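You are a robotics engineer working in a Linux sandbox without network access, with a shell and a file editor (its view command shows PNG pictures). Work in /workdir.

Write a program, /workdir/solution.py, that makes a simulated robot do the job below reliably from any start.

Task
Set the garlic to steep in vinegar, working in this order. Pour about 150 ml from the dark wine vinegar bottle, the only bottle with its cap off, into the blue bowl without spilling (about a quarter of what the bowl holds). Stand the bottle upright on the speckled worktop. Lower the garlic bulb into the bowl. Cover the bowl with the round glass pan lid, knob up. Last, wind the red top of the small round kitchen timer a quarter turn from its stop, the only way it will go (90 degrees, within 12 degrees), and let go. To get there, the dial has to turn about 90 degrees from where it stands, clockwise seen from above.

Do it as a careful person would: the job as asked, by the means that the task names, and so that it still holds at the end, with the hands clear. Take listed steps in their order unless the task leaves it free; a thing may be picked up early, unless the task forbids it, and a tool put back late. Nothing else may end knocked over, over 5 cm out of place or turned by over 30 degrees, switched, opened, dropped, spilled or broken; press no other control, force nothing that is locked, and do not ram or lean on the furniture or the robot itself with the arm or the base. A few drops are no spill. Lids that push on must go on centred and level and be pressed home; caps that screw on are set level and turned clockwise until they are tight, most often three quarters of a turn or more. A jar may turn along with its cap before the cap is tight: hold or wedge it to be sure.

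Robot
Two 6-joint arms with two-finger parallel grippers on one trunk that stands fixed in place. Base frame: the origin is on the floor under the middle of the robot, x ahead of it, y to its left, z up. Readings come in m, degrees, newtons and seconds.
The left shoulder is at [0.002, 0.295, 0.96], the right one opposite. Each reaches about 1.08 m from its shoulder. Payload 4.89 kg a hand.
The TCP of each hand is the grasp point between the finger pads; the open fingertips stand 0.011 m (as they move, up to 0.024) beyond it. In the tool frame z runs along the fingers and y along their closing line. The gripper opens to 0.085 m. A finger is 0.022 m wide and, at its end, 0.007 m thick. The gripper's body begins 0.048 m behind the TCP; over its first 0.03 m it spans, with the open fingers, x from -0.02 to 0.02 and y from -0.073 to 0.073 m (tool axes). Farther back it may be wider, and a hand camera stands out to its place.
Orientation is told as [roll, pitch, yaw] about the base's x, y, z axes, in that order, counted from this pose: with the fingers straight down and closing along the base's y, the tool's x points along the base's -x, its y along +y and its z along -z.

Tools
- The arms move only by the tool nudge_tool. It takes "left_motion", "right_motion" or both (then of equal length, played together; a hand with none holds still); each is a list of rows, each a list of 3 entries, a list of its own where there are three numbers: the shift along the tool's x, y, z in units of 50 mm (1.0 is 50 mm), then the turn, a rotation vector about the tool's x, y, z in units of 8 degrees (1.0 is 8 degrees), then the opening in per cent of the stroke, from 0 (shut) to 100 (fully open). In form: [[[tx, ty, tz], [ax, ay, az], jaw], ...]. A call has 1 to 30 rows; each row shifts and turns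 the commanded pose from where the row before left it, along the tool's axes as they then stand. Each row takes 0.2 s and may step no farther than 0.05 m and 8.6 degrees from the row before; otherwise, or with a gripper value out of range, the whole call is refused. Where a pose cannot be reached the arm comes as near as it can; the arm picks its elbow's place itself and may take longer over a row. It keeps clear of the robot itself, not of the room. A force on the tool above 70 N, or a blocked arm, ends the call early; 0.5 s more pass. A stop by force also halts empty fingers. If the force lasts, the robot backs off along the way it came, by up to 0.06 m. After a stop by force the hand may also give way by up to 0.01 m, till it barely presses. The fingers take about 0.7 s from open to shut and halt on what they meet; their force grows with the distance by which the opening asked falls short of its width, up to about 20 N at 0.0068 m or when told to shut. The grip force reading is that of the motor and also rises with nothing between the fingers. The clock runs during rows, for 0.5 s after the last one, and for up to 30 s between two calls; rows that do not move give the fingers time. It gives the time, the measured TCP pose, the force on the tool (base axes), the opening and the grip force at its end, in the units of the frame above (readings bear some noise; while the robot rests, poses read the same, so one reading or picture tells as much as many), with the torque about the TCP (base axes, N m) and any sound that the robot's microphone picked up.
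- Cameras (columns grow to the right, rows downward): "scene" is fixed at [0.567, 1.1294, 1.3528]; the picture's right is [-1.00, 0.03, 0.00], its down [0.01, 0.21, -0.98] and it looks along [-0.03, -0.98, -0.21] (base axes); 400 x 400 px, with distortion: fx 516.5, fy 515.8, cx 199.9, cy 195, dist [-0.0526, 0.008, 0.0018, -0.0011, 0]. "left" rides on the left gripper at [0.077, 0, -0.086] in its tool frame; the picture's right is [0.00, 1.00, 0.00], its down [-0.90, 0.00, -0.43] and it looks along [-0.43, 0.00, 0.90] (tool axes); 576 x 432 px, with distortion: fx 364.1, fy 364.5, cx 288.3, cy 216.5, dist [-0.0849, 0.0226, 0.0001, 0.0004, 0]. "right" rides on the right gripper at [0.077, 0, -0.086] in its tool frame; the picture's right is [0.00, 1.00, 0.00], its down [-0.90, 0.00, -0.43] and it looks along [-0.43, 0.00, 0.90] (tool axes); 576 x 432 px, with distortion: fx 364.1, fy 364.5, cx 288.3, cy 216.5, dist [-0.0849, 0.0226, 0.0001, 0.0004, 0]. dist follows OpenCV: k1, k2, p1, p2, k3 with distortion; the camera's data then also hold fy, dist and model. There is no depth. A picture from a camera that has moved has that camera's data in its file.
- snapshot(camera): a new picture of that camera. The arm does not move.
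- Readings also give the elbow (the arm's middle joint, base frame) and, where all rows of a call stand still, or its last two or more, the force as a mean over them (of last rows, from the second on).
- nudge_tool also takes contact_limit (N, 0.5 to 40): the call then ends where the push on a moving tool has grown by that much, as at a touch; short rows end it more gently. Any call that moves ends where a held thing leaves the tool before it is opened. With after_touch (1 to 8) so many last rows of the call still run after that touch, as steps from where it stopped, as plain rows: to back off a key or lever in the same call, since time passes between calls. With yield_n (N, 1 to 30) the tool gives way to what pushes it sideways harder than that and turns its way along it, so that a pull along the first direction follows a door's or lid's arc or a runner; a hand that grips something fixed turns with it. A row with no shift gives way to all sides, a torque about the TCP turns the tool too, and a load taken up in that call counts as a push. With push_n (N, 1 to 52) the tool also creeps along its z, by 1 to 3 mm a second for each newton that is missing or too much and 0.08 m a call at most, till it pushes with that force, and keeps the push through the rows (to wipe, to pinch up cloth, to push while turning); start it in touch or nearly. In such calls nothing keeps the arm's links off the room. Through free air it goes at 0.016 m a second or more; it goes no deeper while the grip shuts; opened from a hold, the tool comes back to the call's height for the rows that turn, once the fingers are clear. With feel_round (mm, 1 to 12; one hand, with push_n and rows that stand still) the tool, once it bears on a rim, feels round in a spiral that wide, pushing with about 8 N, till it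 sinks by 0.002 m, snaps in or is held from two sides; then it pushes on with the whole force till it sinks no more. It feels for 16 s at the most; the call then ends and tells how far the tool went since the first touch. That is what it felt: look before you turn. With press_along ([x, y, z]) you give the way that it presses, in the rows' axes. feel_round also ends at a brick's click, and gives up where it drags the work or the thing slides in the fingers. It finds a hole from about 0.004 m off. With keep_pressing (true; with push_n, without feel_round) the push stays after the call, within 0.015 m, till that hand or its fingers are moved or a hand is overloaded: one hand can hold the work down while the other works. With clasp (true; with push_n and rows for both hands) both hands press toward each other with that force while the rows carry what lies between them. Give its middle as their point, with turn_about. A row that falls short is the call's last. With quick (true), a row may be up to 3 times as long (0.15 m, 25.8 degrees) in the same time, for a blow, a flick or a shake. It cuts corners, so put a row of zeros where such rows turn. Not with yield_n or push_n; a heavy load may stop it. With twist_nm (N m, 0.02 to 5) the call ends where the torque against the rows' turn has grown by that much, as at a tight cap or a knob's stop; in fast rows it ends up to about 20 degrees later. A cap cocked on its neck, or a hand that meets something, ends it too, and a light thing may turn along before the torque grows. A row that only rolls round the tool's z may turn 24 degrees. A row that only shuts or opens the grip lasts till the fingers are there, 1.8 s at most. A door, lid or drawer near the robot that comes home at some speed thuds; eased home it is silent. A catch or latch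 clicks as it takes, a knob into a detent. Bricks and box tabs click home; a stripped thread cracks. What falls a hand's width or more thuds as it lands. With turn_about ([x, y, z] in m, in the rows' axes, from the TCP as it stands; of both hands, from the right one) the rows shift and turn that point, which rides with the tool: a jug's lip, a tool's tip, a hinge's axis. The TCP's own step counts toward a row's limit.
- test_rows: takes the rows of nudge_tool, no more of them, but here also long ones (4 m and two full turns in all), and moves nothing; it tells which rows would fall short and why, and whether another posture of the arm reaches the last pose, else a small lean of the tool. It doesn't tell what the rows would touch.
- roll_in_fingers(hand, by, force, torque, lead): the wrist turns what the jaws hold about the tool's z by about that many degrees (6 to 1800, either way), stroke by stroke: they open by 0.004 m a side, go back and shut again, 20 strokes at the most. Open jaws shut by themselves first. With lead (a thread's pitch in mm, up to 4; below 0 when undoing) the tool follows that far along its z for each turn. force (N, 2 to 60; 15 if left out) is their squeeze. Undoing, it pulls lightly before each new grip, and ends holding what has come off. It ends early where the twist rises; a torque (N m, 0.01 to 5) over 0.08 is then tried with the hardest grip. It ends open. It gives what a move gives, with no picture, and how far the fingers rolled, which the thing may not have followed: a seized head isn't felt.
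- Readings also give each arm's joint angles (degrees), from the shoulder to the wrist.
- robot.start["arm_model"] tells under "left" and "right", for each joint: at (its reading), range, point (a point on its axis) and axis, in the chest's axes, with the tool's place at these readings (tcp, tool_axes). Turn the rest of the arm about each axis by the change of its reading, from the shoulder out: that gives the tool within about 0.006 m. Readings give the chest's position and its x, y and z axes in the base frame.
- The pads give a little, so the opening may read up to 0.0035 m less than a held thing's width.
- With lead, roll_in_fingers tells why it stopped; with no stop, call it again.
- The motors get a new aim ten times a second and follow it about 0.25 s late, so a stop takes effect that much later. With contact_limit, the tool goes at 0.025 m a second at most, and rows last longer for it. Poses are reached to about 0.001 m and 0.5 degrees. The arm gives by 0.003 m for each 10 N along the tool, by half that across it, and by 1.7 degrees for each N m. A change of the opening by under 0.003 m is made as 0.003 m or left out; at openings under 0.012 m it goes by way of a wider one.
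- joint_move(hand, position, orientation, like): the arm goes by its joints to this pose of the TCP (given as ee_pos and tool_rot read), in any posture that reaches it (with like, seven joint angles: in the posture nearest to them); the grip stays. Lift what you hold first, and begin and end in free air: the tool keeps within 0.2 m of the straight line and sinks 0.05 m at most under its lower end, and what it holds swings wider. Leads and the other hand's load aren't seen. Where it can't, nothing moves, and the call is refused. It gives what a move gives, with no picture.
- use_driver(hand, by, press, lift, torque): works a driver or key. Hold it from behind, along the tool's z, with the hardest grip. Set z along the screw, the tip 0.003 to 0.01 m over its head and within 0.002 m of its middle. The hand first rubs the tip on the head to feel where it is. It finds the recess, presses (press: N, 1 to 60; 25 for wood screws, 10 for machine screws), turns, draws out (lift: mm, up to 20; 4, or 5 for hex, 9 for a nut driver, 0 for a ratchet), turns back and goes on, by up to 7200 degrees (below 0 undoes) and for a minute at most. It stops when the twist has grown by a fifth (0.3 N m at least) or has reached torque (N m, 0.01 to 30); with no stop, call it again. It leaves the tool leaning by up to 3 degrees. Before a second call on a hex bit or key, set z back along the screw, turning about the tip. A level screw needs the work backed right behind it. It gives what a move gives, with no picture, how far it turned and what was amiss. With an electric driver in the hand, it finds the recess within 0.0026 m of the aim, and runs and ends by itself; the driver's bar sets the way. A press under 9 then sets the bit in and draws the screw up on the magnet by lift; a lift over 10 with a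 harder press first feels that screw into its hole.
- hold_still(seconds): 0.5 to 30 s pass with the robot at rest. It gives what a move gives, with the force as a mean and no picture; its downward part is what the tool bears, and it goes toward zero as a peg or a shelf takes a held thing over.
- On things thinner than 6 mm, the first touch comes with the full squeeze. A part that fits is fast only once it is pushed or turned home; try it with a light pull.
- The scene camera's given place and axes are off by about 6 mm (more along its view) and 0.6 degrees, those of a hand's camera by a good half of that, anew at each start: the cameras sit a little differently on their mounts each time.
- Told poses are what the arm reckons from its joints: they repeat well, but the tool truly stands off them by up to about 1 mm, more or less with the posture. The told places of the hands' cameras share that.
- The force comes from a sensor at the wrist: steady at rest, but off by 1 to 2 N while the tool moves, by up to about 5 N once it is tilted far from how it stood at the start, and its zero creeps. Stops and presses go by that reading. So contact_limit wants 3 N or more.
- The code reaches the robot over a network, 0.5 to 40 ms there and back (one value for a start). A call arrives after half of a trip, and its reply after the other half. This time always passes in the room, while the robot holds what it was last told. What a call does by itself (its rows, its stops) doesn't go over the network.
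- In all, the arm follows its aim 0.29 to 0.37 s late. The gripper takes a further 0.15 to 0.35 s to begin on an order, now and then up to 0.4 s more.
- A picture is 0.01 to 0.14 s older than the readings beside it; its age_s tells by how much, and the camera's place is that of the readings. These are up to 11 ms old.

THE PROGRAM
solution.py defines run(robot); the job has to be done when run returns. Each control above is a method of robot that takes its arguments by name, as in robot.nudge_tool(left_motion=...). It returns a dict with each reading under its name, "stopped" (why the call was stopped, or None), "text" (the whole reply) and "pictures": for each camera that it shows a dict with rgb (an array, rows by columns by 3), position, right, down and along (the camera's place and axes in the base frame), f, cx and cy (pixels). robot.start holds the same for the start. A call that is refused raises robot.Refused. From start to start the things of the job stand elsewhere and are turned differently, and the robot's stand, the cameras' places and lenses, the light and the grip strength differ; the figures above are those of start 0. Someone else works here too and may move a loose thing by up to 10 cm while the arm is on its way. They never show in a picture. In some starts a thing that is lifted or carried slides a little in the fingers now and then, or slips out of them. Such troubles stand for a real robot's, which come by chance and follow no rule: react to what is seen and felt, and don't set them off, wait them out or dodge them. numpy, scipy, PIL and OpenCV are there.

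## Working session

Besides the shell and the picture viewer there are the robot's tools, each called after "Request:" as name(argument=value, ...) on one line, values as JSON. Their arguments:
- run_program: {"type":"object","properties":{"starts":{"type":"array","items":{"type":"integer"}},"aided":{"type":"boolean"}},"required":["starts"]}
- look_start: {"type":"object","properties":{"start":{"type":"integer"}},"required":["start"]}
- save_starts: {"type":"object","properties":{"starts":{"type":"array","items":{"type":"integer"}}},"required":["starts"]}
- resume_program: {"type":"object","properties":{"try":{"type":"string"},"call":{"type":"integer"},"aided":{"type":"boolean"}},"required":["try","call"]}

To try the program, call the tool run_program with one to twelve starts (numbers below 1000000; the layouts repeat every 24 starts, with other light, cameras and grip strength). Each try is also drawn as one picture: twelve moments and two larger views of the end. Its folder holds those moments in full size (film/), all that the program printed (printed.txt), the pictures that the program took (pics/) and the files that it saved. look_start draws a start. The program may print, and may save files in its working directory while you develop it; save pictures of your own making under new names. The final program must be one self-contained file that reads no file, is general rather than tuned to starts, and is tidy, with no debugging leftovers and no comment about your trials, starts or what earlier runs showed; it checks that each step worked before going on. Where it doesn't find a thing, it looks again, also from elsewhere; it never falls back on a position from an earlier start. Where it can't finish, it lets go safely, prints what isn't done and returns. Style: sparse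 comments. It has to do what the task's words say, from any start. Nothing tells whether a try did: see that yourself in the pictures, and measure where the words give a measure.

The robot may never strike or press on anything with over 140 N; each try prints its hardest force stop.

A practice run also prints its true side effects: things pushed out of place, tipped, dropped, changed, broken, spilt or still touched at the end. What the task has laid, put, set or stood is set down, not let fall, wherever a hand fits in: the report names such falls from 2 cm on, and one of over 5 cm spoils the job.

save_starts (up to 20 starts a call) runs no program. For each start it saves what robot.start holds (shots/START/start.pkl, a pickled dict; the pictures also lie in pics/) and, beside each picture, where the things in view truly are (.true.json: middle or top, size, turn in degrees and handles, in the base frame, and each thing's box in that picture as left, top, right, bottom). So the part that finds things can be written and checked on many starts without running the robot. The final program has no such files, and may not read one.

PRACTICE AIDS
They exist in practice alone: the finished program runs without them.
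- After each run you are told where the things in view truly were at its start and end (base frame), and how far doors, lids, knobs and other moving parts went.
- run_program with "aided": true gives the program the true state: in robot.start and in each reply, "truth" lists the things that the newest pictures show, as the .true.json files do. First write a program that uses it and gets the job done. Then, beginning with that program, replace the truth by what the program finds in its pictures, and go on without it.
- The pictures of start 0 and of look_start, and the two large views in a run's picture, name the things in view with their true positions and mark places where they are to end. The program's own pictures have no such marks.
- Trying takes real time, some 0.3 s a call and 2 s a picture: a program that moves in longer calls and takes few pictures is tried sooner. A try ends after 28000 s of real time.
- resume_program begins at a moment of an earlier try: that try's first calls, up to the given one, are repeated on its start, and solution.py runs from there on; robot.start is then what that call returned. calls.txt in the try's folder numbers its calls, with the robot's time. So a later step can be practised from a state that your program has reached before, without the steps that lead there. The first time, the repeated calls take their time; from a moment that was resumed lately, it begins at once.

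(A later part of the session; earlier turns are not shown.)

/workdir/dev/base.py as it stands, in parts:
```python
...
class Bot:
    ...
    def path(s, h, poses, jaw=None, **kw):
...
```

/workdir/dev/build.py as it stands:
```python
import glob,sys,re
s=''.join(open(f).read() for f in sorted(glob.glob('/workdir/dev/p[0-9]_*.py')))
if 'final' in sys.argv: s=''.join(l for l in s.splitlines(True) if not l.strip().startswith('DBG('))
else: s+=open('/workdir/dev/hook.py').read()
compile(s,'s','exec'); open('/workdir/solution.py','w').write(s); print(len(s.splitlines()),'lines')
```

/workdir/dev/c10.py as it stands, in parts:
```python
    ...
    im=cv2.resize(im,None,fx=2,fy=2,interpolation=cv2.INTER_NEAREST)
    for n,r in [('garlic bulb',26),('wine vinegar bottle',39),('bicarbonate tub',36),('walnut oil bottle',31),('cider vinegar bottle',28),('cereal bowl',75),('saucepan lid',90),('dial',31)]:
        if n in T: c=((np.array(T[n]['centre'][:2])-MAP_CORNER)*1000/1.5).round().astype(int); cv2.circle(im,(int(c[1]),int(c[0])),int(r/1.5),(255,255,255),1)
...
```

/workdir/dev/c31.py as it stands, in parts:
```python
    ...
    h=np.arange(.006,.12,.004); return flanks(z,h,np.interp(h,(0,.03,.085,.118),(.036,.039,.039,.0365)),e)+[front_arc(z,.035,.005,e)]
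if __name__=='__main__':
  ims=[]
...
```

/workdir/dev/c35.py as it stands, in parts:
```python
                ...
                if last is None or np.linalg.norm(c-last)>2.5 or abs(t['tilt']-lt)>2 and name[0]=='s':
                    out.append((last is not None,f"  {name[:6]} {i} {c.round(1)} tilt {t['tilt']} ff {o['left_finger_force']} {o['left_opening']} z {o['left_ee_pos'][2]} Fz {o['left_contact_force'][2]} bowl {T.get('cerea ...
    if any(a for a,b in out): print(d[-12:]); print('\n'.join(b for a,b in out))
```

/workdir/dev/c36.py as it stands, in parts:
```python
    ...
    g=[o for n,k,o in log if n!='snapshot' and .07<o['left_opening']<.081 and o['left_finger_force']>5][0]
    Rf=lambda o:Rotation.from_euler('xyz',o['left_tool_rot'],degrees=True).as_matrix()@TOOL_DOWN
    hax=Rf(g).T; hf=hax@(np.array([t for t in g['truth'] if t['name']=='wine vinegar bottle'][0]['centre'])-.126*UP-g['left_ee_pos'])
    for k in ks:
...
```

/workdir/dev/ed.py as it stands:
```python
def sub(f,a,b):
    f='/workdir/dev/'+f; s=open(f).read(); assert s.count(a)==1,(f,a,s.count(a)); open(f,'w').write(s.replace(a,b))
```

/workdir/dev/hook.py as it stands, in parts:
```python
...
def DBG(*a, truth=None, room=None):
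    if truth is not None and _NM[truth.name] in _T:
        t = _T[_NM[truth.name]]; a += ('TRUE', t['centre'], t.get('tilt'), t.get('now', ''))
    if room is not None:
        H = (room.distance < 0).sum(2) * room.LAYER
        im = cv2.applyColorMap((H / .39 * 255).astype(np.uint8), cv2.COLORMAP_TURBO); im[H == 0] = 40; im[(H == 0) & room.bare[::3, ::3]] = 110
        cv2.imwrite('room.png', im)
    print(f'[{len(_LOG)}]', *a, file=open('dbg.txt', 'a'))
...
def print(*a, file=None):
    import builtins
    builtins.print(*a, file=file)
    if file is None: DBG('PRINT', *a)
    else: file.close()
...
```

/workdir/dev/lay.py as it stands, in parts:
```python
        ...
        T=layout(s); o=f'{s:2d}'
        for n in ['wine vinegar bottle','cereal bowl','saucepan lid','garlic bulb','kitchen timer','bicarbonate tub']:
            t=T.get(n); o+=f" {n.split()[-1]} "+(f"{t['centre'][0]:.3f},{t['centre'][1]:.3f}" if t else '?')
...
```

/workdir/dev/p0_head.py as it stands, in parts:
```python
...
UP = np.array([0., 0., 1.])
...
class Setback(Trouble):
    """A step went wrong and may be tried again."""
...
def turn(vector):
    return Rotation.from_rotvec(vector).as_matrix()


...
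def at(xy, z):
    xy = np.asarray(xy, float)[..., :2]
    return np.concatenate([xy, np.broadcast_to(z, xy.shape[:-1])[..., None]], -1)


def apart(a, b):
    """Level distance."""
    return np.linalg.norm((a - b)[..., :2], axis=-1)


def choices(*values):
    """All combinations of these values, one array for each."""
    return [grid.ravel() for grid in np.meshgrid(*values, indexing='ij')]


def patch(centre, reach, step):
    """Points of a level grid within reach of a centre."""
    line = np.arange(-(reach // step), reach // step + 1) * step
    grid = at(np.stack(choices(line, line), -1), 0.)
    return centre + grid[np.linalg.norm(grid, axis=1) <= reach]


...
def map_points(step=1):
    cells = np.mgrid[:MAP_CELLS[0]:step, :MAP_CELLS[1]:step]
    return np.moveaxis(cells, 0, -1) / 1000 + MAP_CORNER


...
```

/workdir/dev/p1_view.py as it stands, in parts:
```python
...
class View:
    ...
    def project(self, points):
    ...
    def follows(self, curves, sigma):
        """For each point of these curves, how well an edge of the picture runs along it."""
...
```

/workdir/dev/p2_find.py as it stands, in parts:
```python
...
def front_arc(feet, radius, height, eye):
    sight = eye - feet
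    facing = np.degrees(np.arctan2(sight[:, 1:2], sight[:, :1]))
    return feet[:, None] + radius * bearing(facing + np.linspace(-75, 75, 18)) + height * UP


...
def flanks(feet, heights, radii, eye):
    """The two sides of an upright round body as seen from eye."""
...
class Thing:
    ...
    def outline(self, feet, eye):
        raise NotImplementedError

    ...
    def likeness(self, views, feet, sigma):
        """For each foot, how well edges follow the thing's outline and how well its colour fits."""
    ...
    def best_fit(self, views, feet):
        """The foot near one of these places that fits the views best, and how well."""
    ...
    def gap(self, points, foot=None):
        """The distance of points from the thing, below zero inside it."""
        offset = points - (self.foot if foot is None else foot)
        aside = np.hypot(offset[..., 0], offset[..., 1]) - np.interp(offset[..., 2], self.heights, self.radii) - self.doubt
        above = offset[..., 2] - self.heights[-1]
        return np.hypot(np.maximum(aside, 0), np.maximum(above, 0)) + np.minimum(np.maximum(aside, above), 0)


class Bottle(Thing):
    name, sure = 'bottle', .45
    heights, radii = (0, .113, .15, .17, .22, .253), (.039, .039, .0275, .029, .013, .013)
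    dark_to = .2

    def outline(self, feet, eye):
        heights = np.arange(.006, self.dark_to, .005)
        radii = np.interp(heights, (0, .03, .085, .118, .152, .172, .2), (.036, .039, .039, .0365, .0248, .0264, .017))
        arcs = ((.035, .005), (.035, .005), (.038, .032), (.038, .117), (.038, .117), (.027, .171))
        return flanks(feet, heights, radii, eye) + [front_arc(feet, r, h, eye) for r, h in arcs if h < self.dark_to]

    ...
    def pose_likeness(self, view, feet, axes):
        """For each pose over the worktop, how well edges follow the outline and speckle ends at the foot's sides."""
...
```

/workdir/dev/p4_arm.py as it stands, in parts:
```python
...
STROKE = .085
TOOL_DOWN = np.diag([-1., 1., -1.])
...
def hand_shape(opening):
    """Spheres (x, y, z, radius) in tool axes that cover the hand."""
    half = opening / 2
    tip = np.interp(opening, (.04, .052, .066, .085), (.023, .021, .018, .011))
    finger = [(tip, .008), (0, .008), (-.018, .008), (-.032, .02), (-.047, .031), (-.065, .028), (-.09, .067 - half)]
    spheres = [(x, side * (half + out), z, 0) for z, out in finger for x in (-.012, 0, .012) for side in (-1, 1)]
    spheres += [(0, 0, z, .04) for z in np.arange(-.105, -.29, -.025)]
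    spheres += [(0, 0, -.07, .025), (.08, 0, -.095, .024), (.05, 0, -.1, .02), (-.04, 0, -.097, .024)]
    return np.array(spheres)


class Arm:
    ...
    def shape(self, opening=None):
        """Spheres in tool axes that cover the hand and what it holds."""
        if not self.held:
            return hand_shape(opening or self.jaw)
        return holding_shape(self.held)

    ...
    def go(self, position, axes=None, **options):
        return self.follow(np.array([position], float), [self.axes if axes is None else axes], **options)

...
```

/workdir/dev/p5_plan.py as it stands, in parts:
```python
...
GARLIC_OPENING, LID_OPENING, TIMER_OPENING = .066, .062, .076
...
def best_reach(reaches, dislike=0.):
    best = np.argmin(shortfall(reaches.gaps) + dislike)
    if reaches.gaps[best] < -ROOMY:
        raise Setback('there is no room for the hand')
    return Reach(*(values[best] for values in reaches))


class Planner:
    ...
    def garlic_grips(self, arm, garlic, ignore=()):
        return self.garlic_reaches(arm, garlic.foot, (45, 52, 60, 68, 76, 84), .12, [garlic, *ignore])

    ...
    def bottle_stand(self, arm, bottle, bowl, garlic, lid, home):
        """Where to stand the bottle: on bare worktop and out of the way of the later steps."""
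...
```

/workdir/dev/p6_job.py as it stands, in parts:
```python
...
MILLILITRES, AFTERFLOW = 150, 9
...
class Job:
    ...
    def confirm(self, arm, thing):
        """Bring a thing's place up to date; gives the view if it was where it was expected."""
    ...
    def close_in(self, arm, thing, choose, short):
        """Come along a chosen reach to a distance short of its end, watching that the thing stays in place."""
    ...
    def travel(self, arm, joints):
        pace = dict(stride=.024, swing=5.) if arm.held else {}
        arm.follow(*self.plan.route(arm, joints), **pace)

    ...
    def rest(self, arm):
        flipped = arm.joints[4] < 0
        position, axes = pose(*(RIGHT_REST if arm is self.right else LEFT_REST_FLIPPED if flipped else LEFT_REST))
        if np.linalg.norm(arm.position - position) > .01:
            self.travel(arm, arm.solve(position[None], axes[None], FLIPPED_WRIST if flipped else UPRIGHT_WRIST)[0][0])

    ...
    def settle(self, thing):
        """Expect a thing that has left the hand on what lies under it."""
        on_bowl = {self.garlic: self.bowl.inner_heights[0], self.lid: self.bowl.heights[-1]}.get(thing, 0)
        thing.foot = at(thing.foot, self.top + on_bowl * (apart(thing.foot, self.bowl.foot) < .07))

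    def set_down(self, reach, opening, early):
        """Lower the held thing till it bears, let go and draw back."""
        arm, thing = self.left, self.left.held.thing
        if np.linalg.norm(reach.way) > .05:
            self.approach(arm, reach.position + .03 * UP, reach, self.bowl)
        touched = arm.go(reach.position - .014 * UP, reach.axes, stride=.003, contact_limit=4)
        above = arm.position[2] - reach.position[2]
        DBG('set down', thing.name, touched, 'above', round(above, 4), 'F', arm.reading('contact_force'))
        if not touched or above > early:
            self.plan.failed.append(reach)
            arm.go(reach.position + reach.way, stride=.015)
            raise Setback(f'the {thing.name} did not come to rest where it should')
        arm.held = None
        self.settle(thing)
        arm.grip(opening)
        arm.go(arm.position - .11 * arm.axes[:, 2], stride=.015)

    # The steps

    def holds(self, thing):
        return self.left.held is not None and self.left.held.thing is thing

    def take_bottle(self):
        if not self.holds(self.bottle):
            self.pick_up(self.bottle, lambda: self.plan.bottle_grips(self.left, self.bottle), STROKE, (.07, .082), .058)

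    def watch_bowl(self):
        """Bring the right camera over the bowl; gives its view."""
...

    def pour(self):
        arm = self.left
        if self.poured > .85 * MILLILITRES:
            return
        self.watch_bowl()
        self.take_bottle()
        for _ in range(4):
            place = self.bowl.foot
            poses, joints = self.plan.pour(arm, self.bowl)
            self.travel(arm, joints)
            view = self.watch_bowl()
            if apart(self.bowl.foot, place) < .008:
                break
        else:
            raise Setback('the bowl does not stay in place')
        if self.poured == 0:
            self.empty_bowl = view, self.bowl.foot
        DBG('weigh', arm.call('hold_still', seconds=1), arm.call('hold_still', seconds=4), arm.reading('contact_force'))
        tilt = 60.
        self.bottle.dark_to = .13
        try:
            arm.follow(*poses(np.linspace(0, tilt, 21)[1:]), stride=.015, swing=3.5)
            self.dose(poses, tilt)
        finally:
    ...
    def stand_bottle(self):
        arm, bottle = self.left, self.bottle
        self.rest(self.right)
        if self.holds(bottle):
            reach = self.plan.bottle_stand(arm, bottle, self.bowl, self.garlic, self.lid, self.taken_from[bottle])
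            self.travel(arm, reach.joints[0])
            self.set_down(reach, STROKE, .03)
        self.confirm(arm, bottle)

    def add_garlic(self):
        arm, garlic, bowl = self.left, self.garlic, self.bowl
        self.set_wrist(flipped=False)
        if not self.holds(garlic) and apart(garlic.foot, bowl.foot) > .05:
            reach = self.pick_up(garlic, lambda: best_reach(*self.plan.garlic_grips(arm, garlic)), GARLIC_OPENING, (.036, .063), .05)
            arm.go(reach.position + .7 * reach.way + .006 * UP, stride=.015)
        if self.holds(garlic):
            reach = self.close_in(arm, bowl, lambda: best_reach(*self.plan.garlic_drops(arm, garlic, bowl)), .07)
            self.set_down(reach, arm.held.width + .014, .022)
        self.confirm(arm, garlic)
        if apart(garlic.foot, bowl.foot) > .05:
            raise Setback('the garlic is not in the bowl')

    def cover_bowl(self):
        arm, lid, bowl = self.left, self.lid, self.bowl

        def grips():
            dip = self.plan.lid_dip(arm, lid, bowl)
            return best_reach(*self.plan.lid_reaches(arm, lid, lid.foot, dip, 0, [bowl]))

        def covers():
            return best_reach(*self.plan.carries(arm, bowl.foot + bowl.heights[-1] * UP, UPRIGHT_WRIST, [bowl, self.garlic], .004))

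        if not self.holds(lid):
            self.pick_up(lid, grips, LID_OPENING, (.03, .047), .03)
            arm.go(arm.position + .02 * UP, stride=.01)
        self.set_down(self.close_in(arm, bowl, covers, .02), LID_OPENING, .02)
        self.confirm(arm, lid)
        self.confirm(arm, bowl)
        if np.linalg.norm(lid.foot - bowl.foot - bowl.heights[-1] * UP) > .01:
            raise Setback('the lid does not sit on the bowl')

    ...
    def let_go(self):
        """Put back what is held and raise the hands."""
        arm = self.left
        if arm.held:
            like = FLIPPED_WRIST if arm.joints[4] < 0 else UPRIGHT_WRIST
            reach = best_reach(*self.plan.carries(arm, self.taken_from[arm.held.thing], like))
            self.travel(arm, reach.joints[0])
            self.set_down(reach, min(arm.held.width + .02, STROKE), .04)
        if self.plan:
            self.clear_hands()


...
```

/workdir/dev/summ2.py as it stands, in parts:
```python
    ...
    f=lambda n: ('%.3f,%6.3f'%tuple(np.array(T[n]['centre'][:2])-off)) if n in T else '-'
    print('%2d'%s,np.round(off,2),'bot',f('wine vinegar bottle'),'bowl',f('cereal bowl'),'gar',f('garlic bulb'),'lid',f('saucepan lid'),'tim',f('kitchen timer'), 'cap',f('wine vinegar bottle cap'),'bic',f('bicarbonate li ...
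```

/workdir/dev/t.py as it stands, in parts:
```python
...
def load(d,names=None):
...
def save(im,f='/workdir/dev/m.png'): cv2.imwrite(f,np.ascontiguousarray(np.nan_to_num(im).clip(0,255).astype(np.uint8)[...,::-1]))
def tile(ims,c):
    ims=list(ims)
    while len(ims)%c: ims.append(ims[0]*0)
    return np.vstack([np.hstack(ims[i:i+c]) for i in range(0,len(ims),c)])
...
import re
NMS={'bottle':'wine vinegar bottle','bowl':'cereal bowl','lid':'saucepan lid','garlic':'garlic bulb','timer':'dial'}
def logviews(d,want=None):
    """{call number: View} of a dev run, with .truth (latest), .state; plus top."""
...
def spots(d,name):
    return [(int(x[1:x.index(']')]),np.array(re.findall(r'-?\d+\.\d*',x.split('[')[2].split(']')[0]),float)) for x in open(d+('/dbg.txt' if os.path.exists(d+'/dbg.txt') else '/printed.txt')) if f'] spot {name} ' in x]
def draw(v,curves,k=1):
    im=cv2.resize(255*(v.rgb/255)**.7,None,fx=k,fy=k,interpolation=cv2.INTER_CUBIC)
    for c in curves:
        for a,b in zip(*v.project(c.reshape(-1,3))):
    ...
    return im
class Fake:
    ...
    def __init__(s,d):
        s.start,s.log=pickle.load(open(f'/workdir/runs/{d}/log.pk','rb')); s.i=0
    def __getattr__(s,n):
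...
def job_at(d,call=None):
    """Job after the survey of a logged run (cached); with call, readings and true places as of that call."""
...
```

```bash
cd /workdir/dev; python3 - <<'E'
from ed import sub
f='p6_job.py'
sub(f,'''    def set_down(self, reach, opening, early):
        """Lower the held thing till it bears, let go and draw back."""
        arm, thing = self.left, self.left.held.thing
''','''    def lower(self, reach, early):
        """Lower the held thing till it bears; gives by how much it did so too soon, which may be up to early."""
        arm, thing = self.left, self.left.held.thing
''')
sub(f,'''            raise Setback(f'the {thing.name} did not come to rest where it should')
        arm.held = None
        self.settle(thing)
''','''            raise Setback(f'the {thing.name} did not come to rest where it should')
        return above

    def release(self, opening):
        arm = self.left
        self.settle(arm.held.thing)
        arm.held = None
''')
sub(f,'''    def pour(self):
        arm = self.left
        if self.poured > .85 * MILLILITRES:
            return
        self.watch_bowl()
        self.take_bottle()
        for _ in range(4):
            place = self.bowl.foot
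            poses, joints = self.plan.pour(arm, self.bowl)
            self.travel(arm, joints)
            view = self.watch_bowl()
            if apart(self.bowl.foot, place) < .008:
                break
        else:
            raise Setback('the bowl does not stay in place')
''','''    def hold_changed(self, view):
        """Measure how the bottle has turned and slid between the fingers; tells whether it has."""
        arm, held = self.left, self.left.held
        lean, slide = choices(np.arange(-24, 25), np.arange(-.008, .021, .002))
        leaning = turn(np.outer(np.radians(lean), (0, 1, 0)))
        axes = leaning @ held.axes
        feet = leaning @ held.foot - slide[:, None] * axes[..., 2]
        scores = self.bottle.pose_likeness(view, arm.position + feet @ arm.axes.T, arm.axes @ axes)
        best = scores.argmax()
        changed = scores[best] > max(.15, 1.25 * scores[(abs(lean) <= 3) & (abs(slide) < .003)].max())
        DBG('hold', lean[best], slide[best].round(3), scores[best].round(2), scores[(abs(lean) <= 3) & (abs(slide) < .003)].max().round(2), changed, truth=self.bottle)
        if changed:
            arm.held = held._replace(foot=feet[best], axes=axes[best])
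        return changed

    def present_bottle(self):
        """Hold the bottle upright beside the bowl; gives the poses of the pour and a view of both."""
        for _ in range(5):
            place = self.bowl.foot
            poses, joints = self.plan.pour(self.left, self.bowl)
            self.travel(self.left, joints)
            view = self.watch_bowl()
            if apart(self.bowl.foot, place) < .008 and not self.hold_changed(view):
                return poses, view
        raise Setback('the bowl or the bottle does not stay in place')

    def pour(self):
        arm = self.left
        if self.poured > .85 * MILLILITRES:
            return
        self.watch_bowl()
        self.take_bottle()
        poses, view = self.present_bottle()
''')
sub(f,'''        self.rest(self.right)
        if self.holds(bottle):
            reach = self.plan.bottle_stand(arm, bottle, self.bowl, self.garlic, self.lid, self.taken_from[bottle])
            self.travel(arm, reach.joints[0])
            self.set_down(reach, STROKE, .03)
        self.confirm(arm, bottle)
''','''        leeway = .0035
        while self.holds(bottle):
            self.present_bottle()
            self.rest(self.right)
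            reach = self.plan.bottle_stand(arm, bottle, self.bowl, self.garlic, self.lid, self.taken_from[bottle])
            self.travel(arm, reach.joints[0])
            early = self.lower(reach, .025)
            if early < leeway:
                self.release(STROKE)
            else:
                # The bottle has shifted in the fingers and may lean: have another look at it.
                arm.held = arm.held._replace(foot=arm.held.foot - early * arm.held.axes[:, 2])
                arm.go(reach.position + reach.way, stride=.015)
                leeway *= 2
        self.confirm(arm, bottle)
''')
sub(f,'''            self.set_down(reach, arm.held.width + .014, .022)
''','''            self.lower(reach, .022)
            self.release(arm.held.width + .014)
''')
sub(f,'''        self.set_down(self.close_in(arm, bowl, covers, .02), LID_OPENING, .02)
''','''        self.lower(self.close_in(arm, bowl, covers, .02), .02)
        self.release(LID_OPENING)
''')
sub(f,'''            self.set_down(reach, min(arm.held.width + .02, STROKE), .04)
''','''            self.lower(reach, .04)
            self.release(min(arm.held.width + .02, STROKE))
''')
E
cat > c37.py <<'E'
from t import *
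# bottle score by its turn
for d in sorted(glob.glob('/workdir/runs/0[01][0129]_*')):
    if not os.path.exists(d+'/log.pk') or '002' in d: continue
    f=d+('/dbg.txt' if os.path.exists(d+'/dbg.txt') else '/printed.txt')
    s,l=pickle.load(open(d+'/log.pk','rb'))
    t=[t for n,k,o in l for t in o.get('truth') or [] if t['name']=='wine vinegar bottle']
    print(d[-11:],t[0]['centre'][:2],t[0].get('turn'),t[-1].get('turn'),[x.split()[3] for x in open(f) if 'survey bottle' in x],[x.split()[4] for x in open(f) if 'spot bottle' in x])
print(t[0])
E
python3 c37.py
```

```text
009_start13 [0.804, 0.11] None None ['0.72'] ['0.64', '0.68', '0.62', '0.73']
009_start15 [0.877, 0.118] None None ['0.63'] ['0.66', '0.65', '0.55', '0.7']
009_start16 [0.87, 0.114] None None ['0.91'] ['0.8', '0.75', '0.72', '0.89']
009_start21 [0.854, 0.11] None None ['0.72'] ['0.64', '0.68', '0.61', '0.73']
/009_start5 [0.72, 0.119] None None ['0.54'] ['0.51', '0.49', '0.51', '0.51']
/009_start6 [0.804, 0.11] None None ['0.7'] ['0.65', '0.68', '0.58', '0.75']
010_start11 [0.804, 0.11] None None ['0.71'] ['0.7', '0.67', '0.68', '0.75']
010_start12 [0.669, 0.09] None None ['0.59'] ['0.7', '0.64', '0.67', '0.83', '0.8']
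010_start13 [0.804, 0.11] None None ['0.72'] ['0.65', '0.66', '0.62', '0.7']
010_start18 [0.762, 0.116] None None ['0.77'] ['0.76', '0.76', '0.7', '0.77']
/010_start2 [0.804, 0.11] None None ['0.69'] ['0.66', '0.66', '0.69', '0.75']
/010_start6 [0.804, 0.11] None None ['0.7'] ['0.65', '0.68', '0.61', '0.8']
/010_start8 [0.752, 0.117] None None ['0.78'] ['0.83', '0.77', '0.77', '0.8']
/010_start9 [0.779, 0.115] None None ['0.48'] ['0.52', '0.5', '0.57', '0.45']
/011_start0 [0.784, 0.111] None None ['0.69'] ['0.57', '0.59', '0.6', '0.55']
011_start14 [0.804, 0.06] None None ['0.75'] ['0.68', '0.64', '0.54', '0.7']
011_start17 [0.804, 0.11] None None ['0.73'] ['0.69', '0.7', '0.69', '0.74']
011_start19 [0.782, 0.066] None None ['0.68'] ['0.56', '0.49', '0.58', '0.65']
/011_start2 [0.804, 0.11] None None ['0.7'] ['0.67', '0.63', '0.66', '0.73']
011_start20 [0.804, 0.11] None None ['0.67'] ['0.65', '0.65', '0.53', '0.64']
/011_start4 [0.804, 0.11] None None ['0.7'] ['0.62', '0.66', '0.68', '0.74']
/011_start7 [0.804, 0.11] None None ['0.74'] ['0.6', '0.67', '0.67', '0.68']
/012_start1 [0.759, 0.11] None None ['0.77'] ['0.76', '0.78', '0.66', '0.8']
012_start10 [0.854, 0.06] None None ['0.81'] ['0.71', '0.72', '0.68', '0.78']
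012_start22 [0.804, 0.11] None None ['0.67'] ['0.65', '0.65', '0.53', '0.71']
012_start23 [0.743, 0.068] None None ['0.45', '0.49'] ['0.45', '0.45', '0.47', '0.39']
/012_start3 [0.804, 0.11] None None ['0.73'] ['0.69', '0.69', '0.61', '0.71']
{'name': 'wine vinegar bottle', 'centre': [0.804, 0.11, 1.071], 'size': [0.078, 0.078, 0.253], 'yaw': -159.0, 'tilt': 0, 'foot_top_z': [0.945, 1.198]}
```

```bash
cd /workdir/dev; python3 build.py; cat > c38.py <<'E'
from t import *
ims=[]
for d,ks in (('012_start23',None),('010_start9',None)):
    V,top=logviews('/workdir/runs/'+d)
    sp=spots('/workdir/runs/'+d,'bottle'); B=Bottle()
    c=np.array(V[sp[0][0]].truth['wine vinegar bottle']['centre']); foot=at(c,top)
    print(d,V[sp[0][0]].truth['wine vinegar bottle'])
    for k in [k for k in V if k<30]+[s[0] for s in sp[:3]]:
        v=V[k]; u,w=v.project(foot+.08*UP)
        if not(0<u<576 and 0<w<432): continue
        e,t=B.likeness([v],foot[None],.8)
        cs=B.outline(foot[None],v.position)
        print(k,e.round(2),t.round(2),[float(np.nanmean(v.follows(c,.8)).round(2)) for c in cs])
        if k>12: 
            im=np.pad(draw(v,cs,1.5),((300,300),(300,300),(0,0))); u,w=int(u*1.5+300),int(w*1.5+300); ims.append(im[w-230:w+230,u-150:u+150])
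save(tile(ims,6))
E
python3 c38.py 2>&1 | grep -v -i warn
```

```text
1398 lines
  print(k,e.round(2),t.round(2),[float(np.nanmean(v.follows(c,.8)).round(2)) for c in cs])
012_start23 {'name': 'wine vinegar bottle', 'centre': [0.743, 0.068, 1.071], 'size': [0.078, 0.078, 0.253], 'yaw': 92.0, 'tilt': 0, 'foot_top_z': [0.945, 1.198]}
3 [0.42] [1.] [0.95, 0.41, 1.19, 1.19, -0.07, 0.11, 0.11, nan]
5 [0.45] [1.] [1.08, 0.76, 1.29, 1.29, -0.51, 0.17, 0.17, 0.06]
14 [0.48] [1.] [0.69, 0.63, 0.86, 0.86, 0.2, 0.45, 0.45, 0.52]
16 [0.49] [1.] [0.81, 0.73, 0.98, 0.98, 0.15, 0.03, 0.03, 0.78]
18 [0.37] [1.] [0.47, 0.52, 0.29, 0.29, 0.17, 0.51, 0.51, 0.82]
20 [0.13] [0.45] [0.25, 0.31, -0.08, -0.08, 0.23, 0.48, 0.48, -0.06]
22 [0.28] [1.] [0.42, 0.39, 0.37, 0.37, 0.21, 0.18, 0.18, 0.58]
27 [0.42] [1.] [0.6, 0.59, 0.84, 0.84, 0.17, 0.16, 0.16, 0.63]
29 [0.45] [1.] [0.58, 0.71, 0.67, 0.67, 0.18, 0.42, 0.42, 0.76]
64 [0.43] [1.] [0.58, 0.4, 0.57, 0.57, 0.13, 0.44, 0.44, 0.51]
66 [0.42] [1.] [0.66, 0.45, 0.41, 0.41, 0.13, 0.39, 0.39, 0.34]
68 [0.38] [1.] [0.75, 0.3, 0.22, 0.22, 0.14, 0.48, 0.48, 0.27]
010_start9 {'name': 'wine vinegar bottle', 'centre': [0.779, 0.115, 1.071], 'size': [0.078, 0.078, 0.253], 'yaw': 95.0, 'tilt': 0, 'foot_top_z': [0.945, 1.198]}
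3 [0.47] [1.] [0.73, 0.46, 1.25, 1.25, -0.11, nan, nan, nan]
5 [0.45] [1.] [1.2, 0.88, 1.26, 1.26, -0.41, -0.04, -0.04, 0.11]
14 [0.42] [1.] [0.56, 0.65, 0.78, 0.78, 0.25, 0.34, 0.34, 0.56]
16 [0.41] [1.] [1.02, 0.65, 0.88, 0.88, 0.08, 0.22, 0.22, 0.7]
18 [0.38] [1.] [0.6, 0.52, 0.53, 0.53, 0.03, 0.37, 0.37, 0.63]
20 [0.24] [0.92] [-0.02, 0.46, 0.26, 0.26, 0.34, 0.21, 0.21, 0.84]
22 [0.42] [1.] [0.68, 0.44, 0.69, 0.69, 0.11, 0.42, 0.42, 0.7]
27 [0.49] [1.] [0.78, 0.55, 0.91, 0.91, 0.24, 0.28, 0.28, 0.79]
29 [0.41] [1.] [0.69, 0.57, 0.97, 0.97, -0.01, 0.03, 0.03, 0.88]
33 [0.44] [1.] [0.82, 0.39, 0.63, 0.63, 0.15, 0.23, 0.23, 0.27]
35 [0.4] [1.] [0.82, 0.32, 0.38, 0.38, 0.18, 0.23, 0.23, 0.24]
37 [0.39] [1.] [0.76, 0.22, 0.23, 0.23, 0.19, 0.23, 0.23, 0.32]
```

View /workdir/dev/m.png

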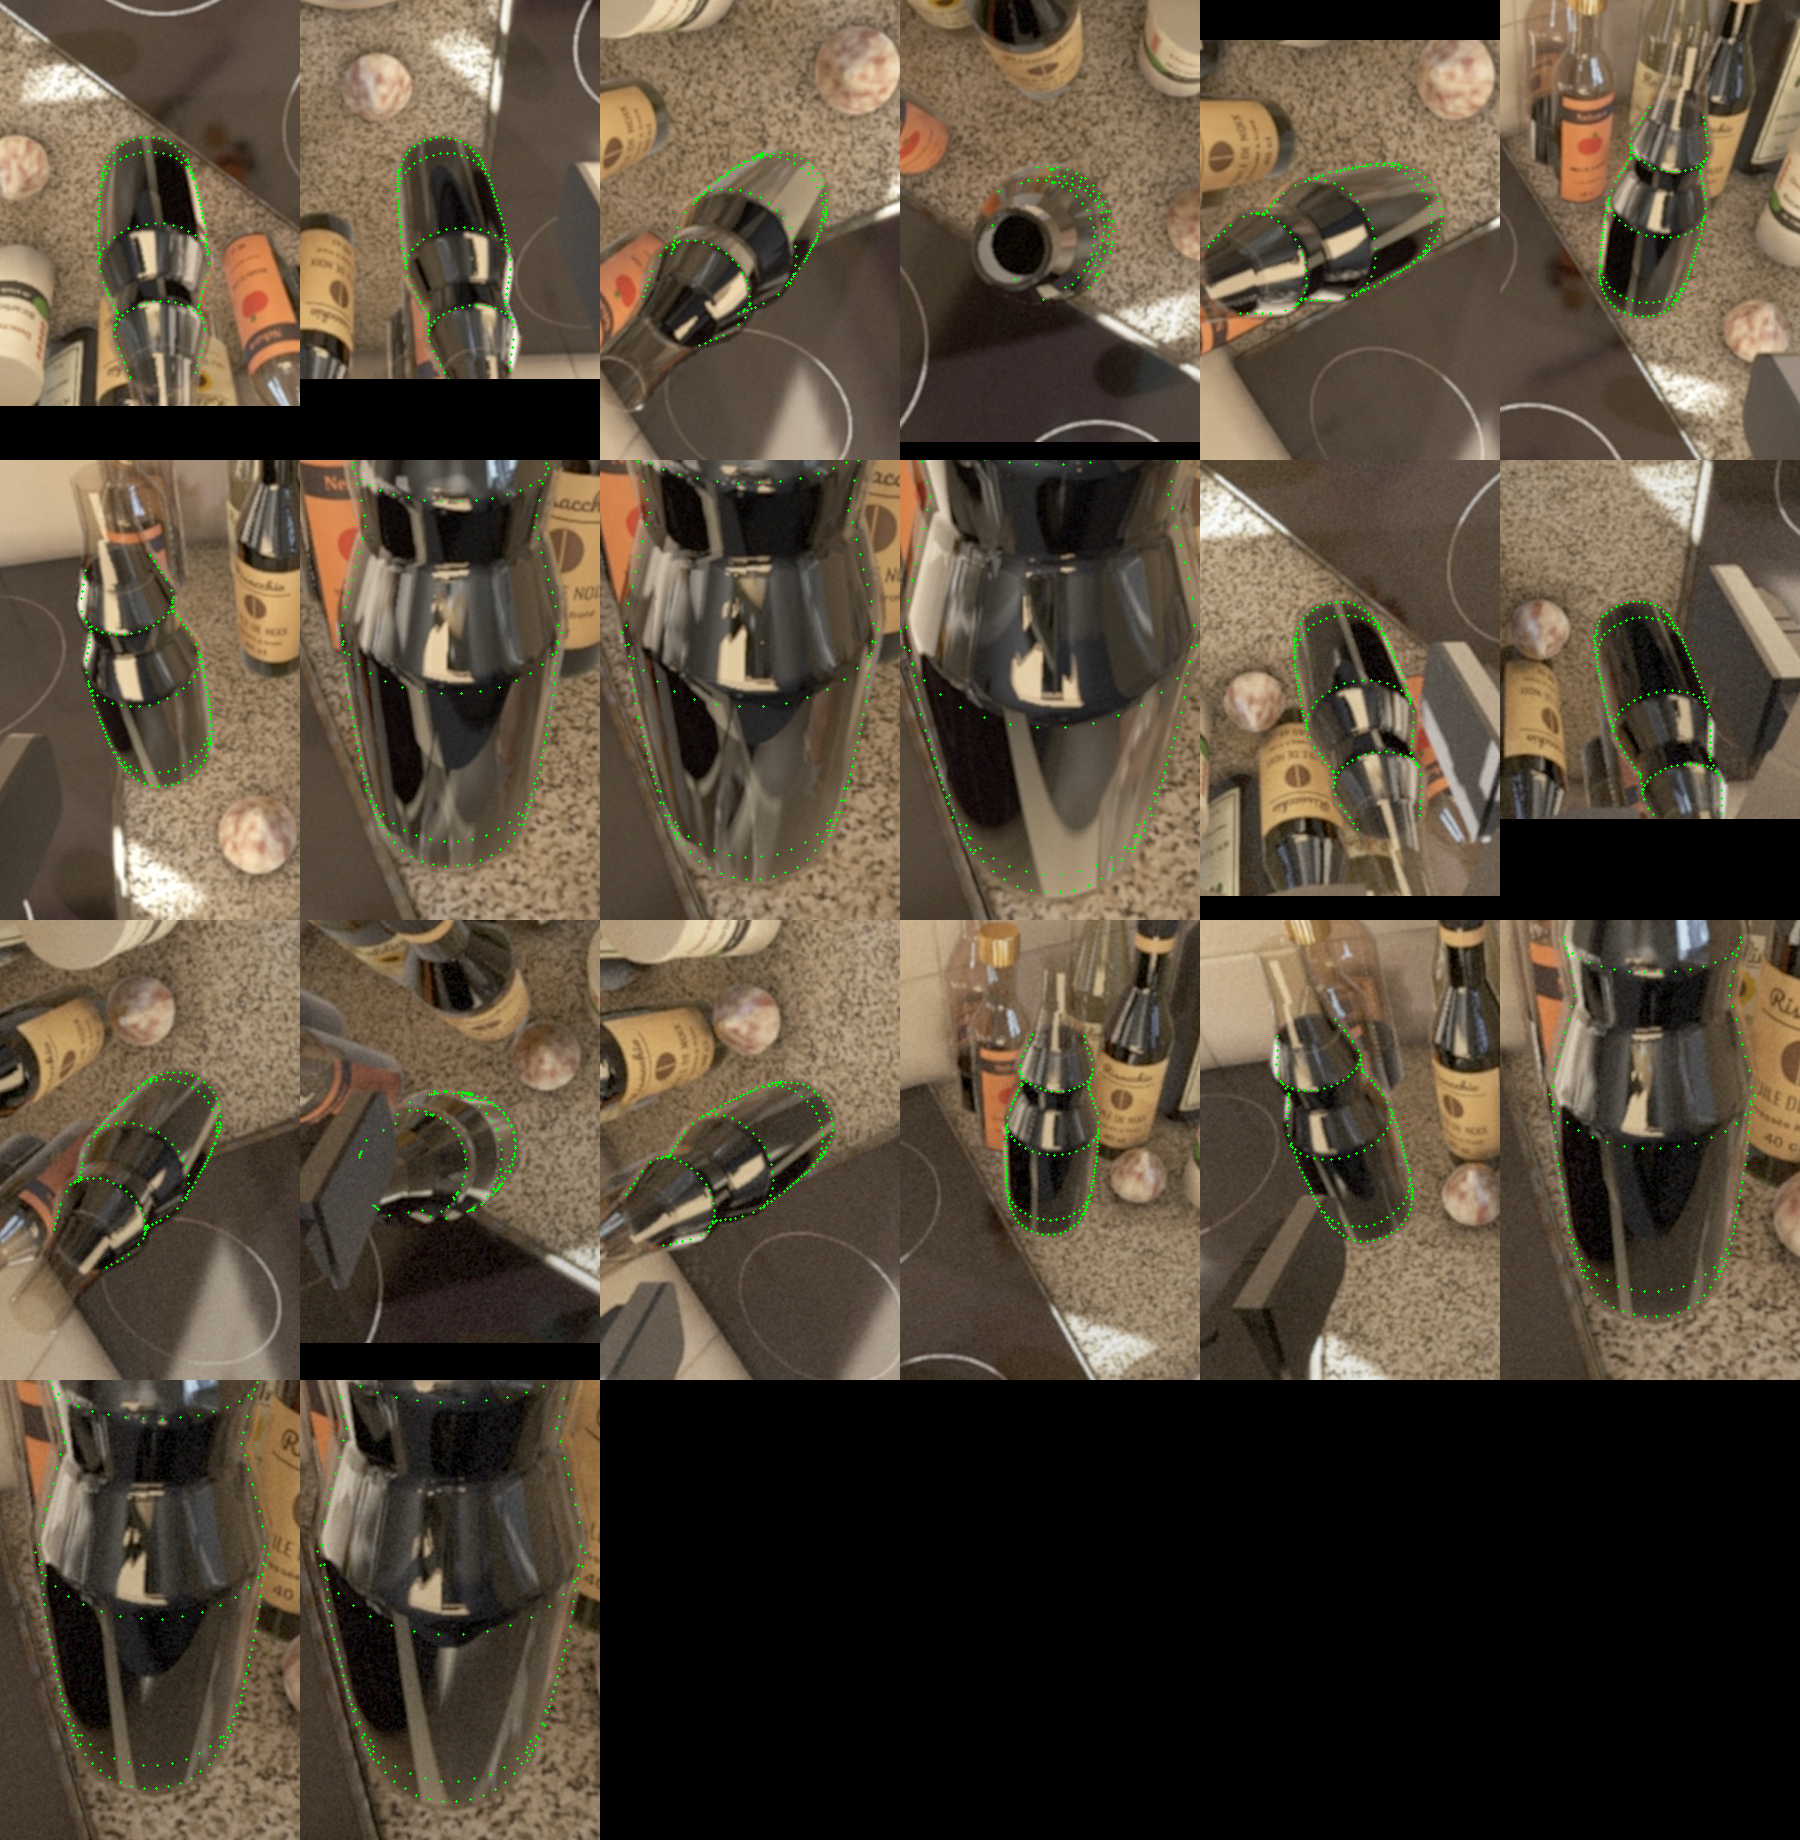

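```bash
cd /workdir/dev; cat > c39.py <<'E'
from t import *
from multiprocessing import Pool
def mk(arcs):
    class B(Bottle):
        def outline(self, feet, eye):
            heights = np.arange(.006, self.dark_to, .005)
            radii = np.interp(heights, (0, .03, .085, .118, .152, .172, .2), (.036, .039, .039, .0365, .0248, .0264, .017))
            return flanks(feet, heights, radii, eye) + [front_arc(feet, r, h, eye) for r, h in arcs if h < self.dark_to]
    return B()
VAR=[((.035, .005), (.035, .005), (.038, .032), (.038, .117), (.038, .117), (.027, .171)),
 ((.035, .005), (.035, .005), (.038, .117), (.038, .121), (.027, .151),(.028, .171)),
 ((.035, .005), (.035, .005), (.038, .119), (.027, .151),(.028, .171)),
 ((.035, .005), (.035, .005), (.038, .12),(.028, .171),(.028, .171)),
 ((.035, .005), (.035, .005),(.038,.032), (.038, .117), (.038, .122), (.027, .151),(.028, .171))]
def one(d):
    V,top=logviews(d); sp=spots(d,'bottle')
    t=V[sp[0][0]].truth['wine vinegar bottle']; foot=at(t['centre'],top)
    S=[V[k] for k in V if k<30]; ev=at(map_points(6).reshape(-1,2),top); ev=ev[(ev[:,0]>.55)&(ev[:,1]>-.4)]; out=[]
    for arcs in VAR:
        b=mk(arcs)
        s,f=b.best_fit(S,patch(foot,.006,.002)); r,rf=b.best_fit(S,ev[apart(ev,foot)>.03])
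        own=[b.best_fit([V[k]],patch(foot,.004,.002)) for k,_ in sp[:3]]
        nr=patch(foot,.12,.004); riv=[b.best_fit([V[k]],nr[apart(nr,foot)>.016])[0] for k,_ in sp[:3]]
        out.append((s,r,1e3*apart(f,foot),min(o[0] for o in own),max(riv),max(1e3*apart(o[1],foot) for o in own),min(o[0]/x for o,x in zip(own,riv))))
    return np.array(out)
if __name__=='__main__':
    ds=['/workdir/runs/'+x for x in '012_start23 010_start9 009_start5 010_start12 011_start0 011_start19 009_start15 012_start22 011_start20 009_start16 012_start1 011_start14'.split()]
    R=np.array(Pool(4).map(one,ds))
    print(R[:,0].round(2))
    for i in range(len(VAR)): print(i,'min',R[:,i].min(0).round(2),'max',R[:,i].max(0).round(2),'minratio',(R[:,i,0]/R[:,i,1]).min().round(2))
E
nproc; time python3 c39.py
```

```text
2
[[0.45 0.21 0.94 0.45 0.37 3.89 1.27]
 [0.48 0.26 1.1  0.5  0.36 4.92 1.54]
 [0.52 0.26 1.26 0.5  0.42 3.4  1.2 ]
 [0.59 0.26 0.81 0.64 0.4  1.   1.7 ]
 [0.66 0.26 1.6  0.59 0.41 2.33 1.44]
 [0.68 0.25 0.4  0.51 0.41 2.37 1.41]
 [0.63 0.27 0.9  0.55 0.41 1.57 1.58]
 [0.67 0.28 1.2  0.58 0.4  0.98 1.63]
 [0.66 0.25 0.41 0.54 0.4  1.   1.57]
 [0.9  0.25 2.43 0.71 0.38 2.51 1.99]
 [0.76 0.27 1.6  0.69 0.42 1.58 1.65]
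 [0.74 0.26 0.64 0.56 0.39 0.45 1.6 ]]
0 min [0.45 0.21 0.4  0.45 0.36 0.45 1.2 ] max [0.9  0.28 2.43 0.71 0.42 4.92 1.99] minratio 1.82
1 min [0.5  0.19 0.3  0.42 0.28 0.1  1.34] max [0.73 0.25 2.83 0.56 0.39 5.76 1.65] minratio 2.03
2 min [0.5  0.18 0.3  0.43 0.32 0.72 1.17] max [0.73 0.27 2.8  0.57 0.44 7.81 1.73] minratio 1.85
3 min [0.52 0.19 0.3  0.42 0.36 0.45 1.13] max [0.73 0.28 3.3  0.6  0.47 4.12 1.45] minratio 1.82
4 min [0.45 0.17 0.41 0.43 0.29 0.3  1.48] max [0.77 0.25 2.73 0.58 0.4  5.39 1.76] minratio 1.89
real	3m52.500s
user	7m14.930s
sys	0m7.104s
```

```bash
cd /workdir/dev; python3 - <<'E'
from ed import sub
sub('p2_find.py',"(.038, .117), (.038, .117), (.027, .171))","(.038, .117), (.038, .122), (.027, .151), (.028, .171))")
sub('p2_find.py',"name, sure = 'bottle', .45","name, sure = 'bottle', .36")
E
python3 c36.py ../runs/012_*; sed -n 1,40p nook.py; grep -n "hand met\|grasp garlic" ../runs/009_start5/printed.txt ../runs/0{09,10,12}_start{3,5,6,8,9,11,12,21}/dbg.txt 2>/dev/null | cut -c1-170
```

```text
2_start1 43 lean 0.0 slide 0 score 0.29 rival 0.54 true tilt 0 slide -0.8
2_start1 114 lean 0.0 slide 2 score 0.37 rival 0.64 true tilt 0 slide -0.4
_start10 43 lean 0.0 slide -2 score 0.21 rival 0.53 true tilt 0 slide -0.1
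_start10 116 lean -3.0 slide 2 score 0.2 rival 0.58 true tilt 1 slide 2.7
_start22 43 lean 0.0 slide -2 score 0.48 rival 0.31 true tilt 0 slide -0.3
_start22 112 lean -2.0 slide 0 score 0.58 rival 0.44 true tilt 1 slide 0.7
_start23 74 lean 0.0 slide -2 score 0.37 rival 0.23 true tilt 0 slide -0.7
_start23 139 lean 0.0 slide 0 score 0.44 rival 0.26 true tilt 0 slide -0.1
2_start3 43 lean 0.0 slide 0 score 0.41 rival 0.45 true tilt 0 slide -0.4
2_start3 116 lean 0.0 slide -2 score 0.45 rival 0.46 true tilt 0 slide -0.3
import sys; sys.path.insert(0,'dev')
from base import *
def hand(w):
    P=[]
    for z,y,x in [(.013,w/2+.008,.011),(0,w/2+.008,.011),(-.018,w/2+.008,.011),(-.032,w/2+.02,.0135),(-.047,w/2+.031,.0135),(-.065,w/2+.028,.0135),(-.09,.067,.0135)]:
        P+=[(a*x,b*y,z) for a in(-1,0,1) for b in(-1,1)]
    for z in np.arange(-.095,-.3,-.02): P+=[(.04*np.cos(a),.04*np.sin(a),z) for a in np.arange(0,6.28,.5)]
    P+=[(x,y,z) for x in(-.055,.065,.095) for y in(-.015,.015) for z in(-.078,-.115)]
    return np.array(P)
def clear(P,obs):
    c=(P[:,2]-.945).min()
    for x,y,prof in obs:
        h=P[:,2]-.945; r=np.interp(h,*prof); top=prof[0][-1]
        d=np.hypot(P[:,0]-x,P[:,1]-y)-r
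        c=min(c,np.where(h>top,np.hypot(np.maximum(d,0),h-top),d).min())
    return c
vin=([0,.113,.15,.17,.22,.253],[.039,.039,.028,.029,.013,.013])
obs=[(.728,-.05,([0,.121],[.034,.037])),(.822,.01,([0,.12,.19,.265],[.031,.031,.014,.016])),(.876,.115,([0,.15,.23],[.028,.028,.015])),(.846,-.095,([0,.29],[.04,.04])),(.904,0,([0,.28],[.035,.035])),(.5,.04,([0,.058],[.03,.02])),(.56,-.14,([0,.068],[.075,.075]))]
H=hand(.066)
for name,extra in [('none',[]),('nominal',[(.804,.11,vin)]),('.65,-.02',[(.65,-.02,vin)]),('.63,.1',[(.63,.1,vin)]),('.72,.119',[(.72,.119,vin)])]:
    res=[]
    for hd in range(-90,60,10):
        for dip in (30,45,55,65,75,85):
            for roll in range(-180,180,15):
                R=aim(hd,dip,roll)
                if abs(R[2,1])>.3: continue
                res.append((round(clear(np.array([.762,.025,.975])+H@R.T,obs+extra)*1e3,1),hd,dip,roll))
    res.sort(reverse=True); print(name)
    for dip in (30,45,55,65,75,85): print('   ',[r for r in res if r[2]==dip][:4])
../runs/009_start5/printed.txt:70:[139] grasp garlic gap 0.0047 q [ 14.  33.  83. 141.  73. -12.] TRUE [0.762, 0.025, 0.973] 0 
../runs/009_start5/printed.txt:71:add_garlic: the left hand met something
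../runs/009_start5/printed.txt:77:[149] grasp garlic gap 0.0025 q [ 15.  33.  88. 157.  75. -10.] TRUE [0.762, 0.025, 0.973] 0 
../runs/010_start6/dbg.txt:76:[146] grasp garlic gap 0.0243 q [ 12.  35.  71. 108.  76.  82.] TRUE [0.736, 0.084, 0.973] 0 
../runs/010_start8/dbg.txt:71:[136] grasp garlic gap 0.0072 q [ 17.  33.  94. 172.  81.  -9.] TRUE [0.762, 0.025, 0.973] 0 
../runs/010_start9/dbg.txt:69:[135] grasp garlic gap 0.0053 q [ 16.  35.  76. 129.  78. -32.] TRUE [0.762, 0.025, 0.973] 0 
../runs/010_start11/dbg.txt:68:[133] grasp garlic gap 0.0058 q [ 16.  33.  84. 145.  78. -11.] TRUE [0.762, 0.025, 0.973] 0 
../runs/010_start11/dbg.txt:72:[139] PRINT add_garlic: the hand met something on its way to the garlic
../runs/010_start11/dbg.txt:78:[147] grasp garlic gap 0.0035 q [ 20.  38.  68. 120.  90. -30.] TRUE [0.762, 0.025, 0.973] 0 
../runs/010_start12/dbg.txt:70:[135] grasp garlic gap 0.0046 q [ 15.  34.  83. 141.  73. -22.] TRUE [0.762, 0.025, 0.973] 0 
../runs/012_start3/dbg.txt:77:[144] grasp garlic gap 0.0304 q [ 15.  31.  80. 125.  89.  -5.] TRUE [0.736, 0.092, 0.973] 0 
```

```bash
cd /workdir/dev; python3 - <<'E'
from ed import sub
sub('p4_arm.py','''    finger = [(tip, .008), (0, .008), (-.018, .008), (-.032, .02), (-.047, .031), (-.065, .028), (-.09, .067 - half)]
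    spheres = [(x, side * (half + out), z, 0) for z, out in finger for x in (-.012, 0, .012) for side in (-1, 1)]
''','''    levels = np.array([-.09, -.076, -.065, -.055, -.046, -.038, -.028, -.016, 0, tip])
    backs = np.interp(levels, (-.09, -.046, -.038, -.016), (.069, half + .033, half + .028, half + .008))
    widths = np.interp(levels, (-.028, -.016), (.014, .011))
    spheres = [(edge * x, side * y, z, 0) for x, y, z in zip(widths, backs, levels) for edge in (-1, 0, 1) for side in (-1, 1)]
''')
E
cat > c40.py <<'E'
from t import *
def true_gap(T,pos,axes,shape):
    P=pos+shape[:,:3]@axes.T; out=[]
    for n in ('bicarbonate lid','bicarbonate tub','walnut oil bottle'):
        t=T[n]; c=np.array(t['centre']); r=t['size'][0]/2; top=c[2]+t['size'][2]/2; bot=c[2]-t['size'][2]/2
        if n[0]=='w': r=np.interp(P[:,2]-.945,(0,.12,.19,.265),(r,r,.014,.016))
        d=apart(P,c)-r; v=np.maximum(P[:,2]-top,bot-P[:,2])
        g=np.hypot(np.maximum(d,0),np.maximum(v,0))+np.minimum(np.maximum(d,v),0)-shape[:,3]
        out.append((round(g.min()*1e3,1),shape[g.argmin(),2].round(3)))
    return out
for d in sys.argv[1:]:
    f=f'/workdir/runs/{d}/'; f+='dbg.txt' if os.path.exists(f+'dbg.txt') else 'printed.txt'
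    calls=[int(x[1:x.index(']')]) for x in open(f) if 'spot garlic' in x]
    j=job_at(d,calls[0]-1); a=j.left; T=j.truth
    sh=hand_shape(.066)
    s,l=pickle.load(open(f'/workdir/runs/{d}/log.pk','rb'))
    for x in open(f):
        if 'grasp garlic' in x:
            i=int(x[1:x.index(']')]); o=l[i][2]; R=Rotation.from_euler('xyz',o['left_tool_rot'],degrees=True).as_matrix()@TOOL_DOWN
            print(d,'ran',o['stopped'] is not None,o['left_contact_force'],true_gap(T,np.array(o['left_ee_pos']),R,sh))
    re_,dis=j.plan.garlic_grips(a,j.garlic)
    r=best_reach(re_,dis)
    print('   new',r.gap.round(4),'dip',np.degrees(np.arcsin(-r.axes[2,2])).round(),'head',np.degrees(np.arctan2(r.axes[1,2],r.axes[0,2])).round(),r.joints[-1].round(),true_gap(T,r.position,r.axes,sh))
print([(n,T[n]['size']) for n in ('bicarbonate lid','bicarbonate tub','walnut oil bottle','garlic bulb')])
E
python3 c40.py 009_start5 010_start11 010_start8 010_start9 010_start12 010_start6 012_start3 009_start21 | sed 's/np.float64//g'
```

```text
009_start5 ran True [0.0, 0.5, 0.5] [((5.4), (-0.055)), ((3.3), (-0.046)), ((16.2), (0.018))]
009_start5 ran False [-0.6, 2.5, 1.5] [((15.0), (-0.076)), ((1.1), (-0.038)), ((13.4), (0.018))]
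   new 0.0037 dip 68.0 head -50.0 [ 16.  35.  76. 129.  78. -32.] [((17.9), (-0.076)), ((5.9), (0.018)), ((4.8), (0.018))]
010_start11 ran True [1.3, -0.3, -0.4] [((7.3), (-0.065)), ((2.6), (-0.038)), ((23.6), (0.018))]
010_start11 ran False [0.0, 1.2, 0.0] [((2.5), (-0.09)), ((-4.6), (-0.038)), ((3.9), (0.018))]
   new 0.0056 dip 60.0 head -40.0 [ 16.  33.  84. 145.  78. -21.] [((18.0), (-0.076)), ((4.2), (-0.038)), ((11.8), (0.018))]
010_start8 ran False [-2.2, -0.4, 2.4] [((28.0), (-0.076)), ((2.4), (-0.038)), ((17.2), (0.018))]
   new 0.0071 dip 52.0 head -40.0 [ 15.  33.  90. 158.  75. -10.] [((19.2), (-0.065)), ((4.6), (-0.038)), ((17.5), (0.018))]
010_start9 ran False [-0.4, 0.2, 0.2] [((17.3), (-0.076)), ((6.9), (0.018)), ((4.9), (0.018))]
   new 0.0062 dip 68.0 head -50.0 [ 16.  35.  76. 129.  78. -32.] [((17.9), (-0.076)), ((5.9), (0.018)), ((4.8), (0.018))]
010_start12 ran False [0.4, -1.2, -0.1] [((19.3), (-0.065)), ((5.7), (0.018)), ((10.1), (0.018))]
   new 0.0062 dip 60.0 head -60.0 [ 13.  34.  81. 136.  69. -23.] [((20.4), (-0.065)), ((6.2), (0.018)), ((9.7), (0.018))]
010_start6 ran False [0.8, -1.2, 1.8] [((30.2), (-0.095)), ((34.7), (-0.095)), ((27.0), (-0.046))]
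   new 0.0062 dip 60.0 head -60.0 [ 13.  34.  81. 136.  69. -23.] [((17.9), (-0.065)), ((5.2), (0.018)), ((9.7), (0.018))]
012_start3 ran False [-0.6, 0.0, -0.1] [((45.0), (-0.076)), ((46.2), (-0.046)), ((53.8), (-0.097))]
   new 0.0093 dip 68.0 head -50.0 [ 16.  35.  76. 129.  78. -32.] [((17.9), (-0.076)), ((5.9), (0.018)), ((4.8), (0.018))]
009_start21 ran False [1.8, -0.2, 1.1] [((17.1), (-0.076)), ((3.8), (-0.038)), ((11.2), (0.018))]
   new 0.0056 dip 60.0 head -40.0 [ 15.  39.  74. 141.  78. -22.] [((18.0), (-0.076)), ((4.2), (-0.038)), ((11.8), (0.018))]
[('bicarbonate lid', [0.075, 0.073, 0.011]), ('bicarbonate tub', [0.068, 0.068, 0.118]), ('walnut oil bottle', [0.064, 0.064, 0.261]), ('garlic bulb', [0.054, 0.051, 0.056])]
```

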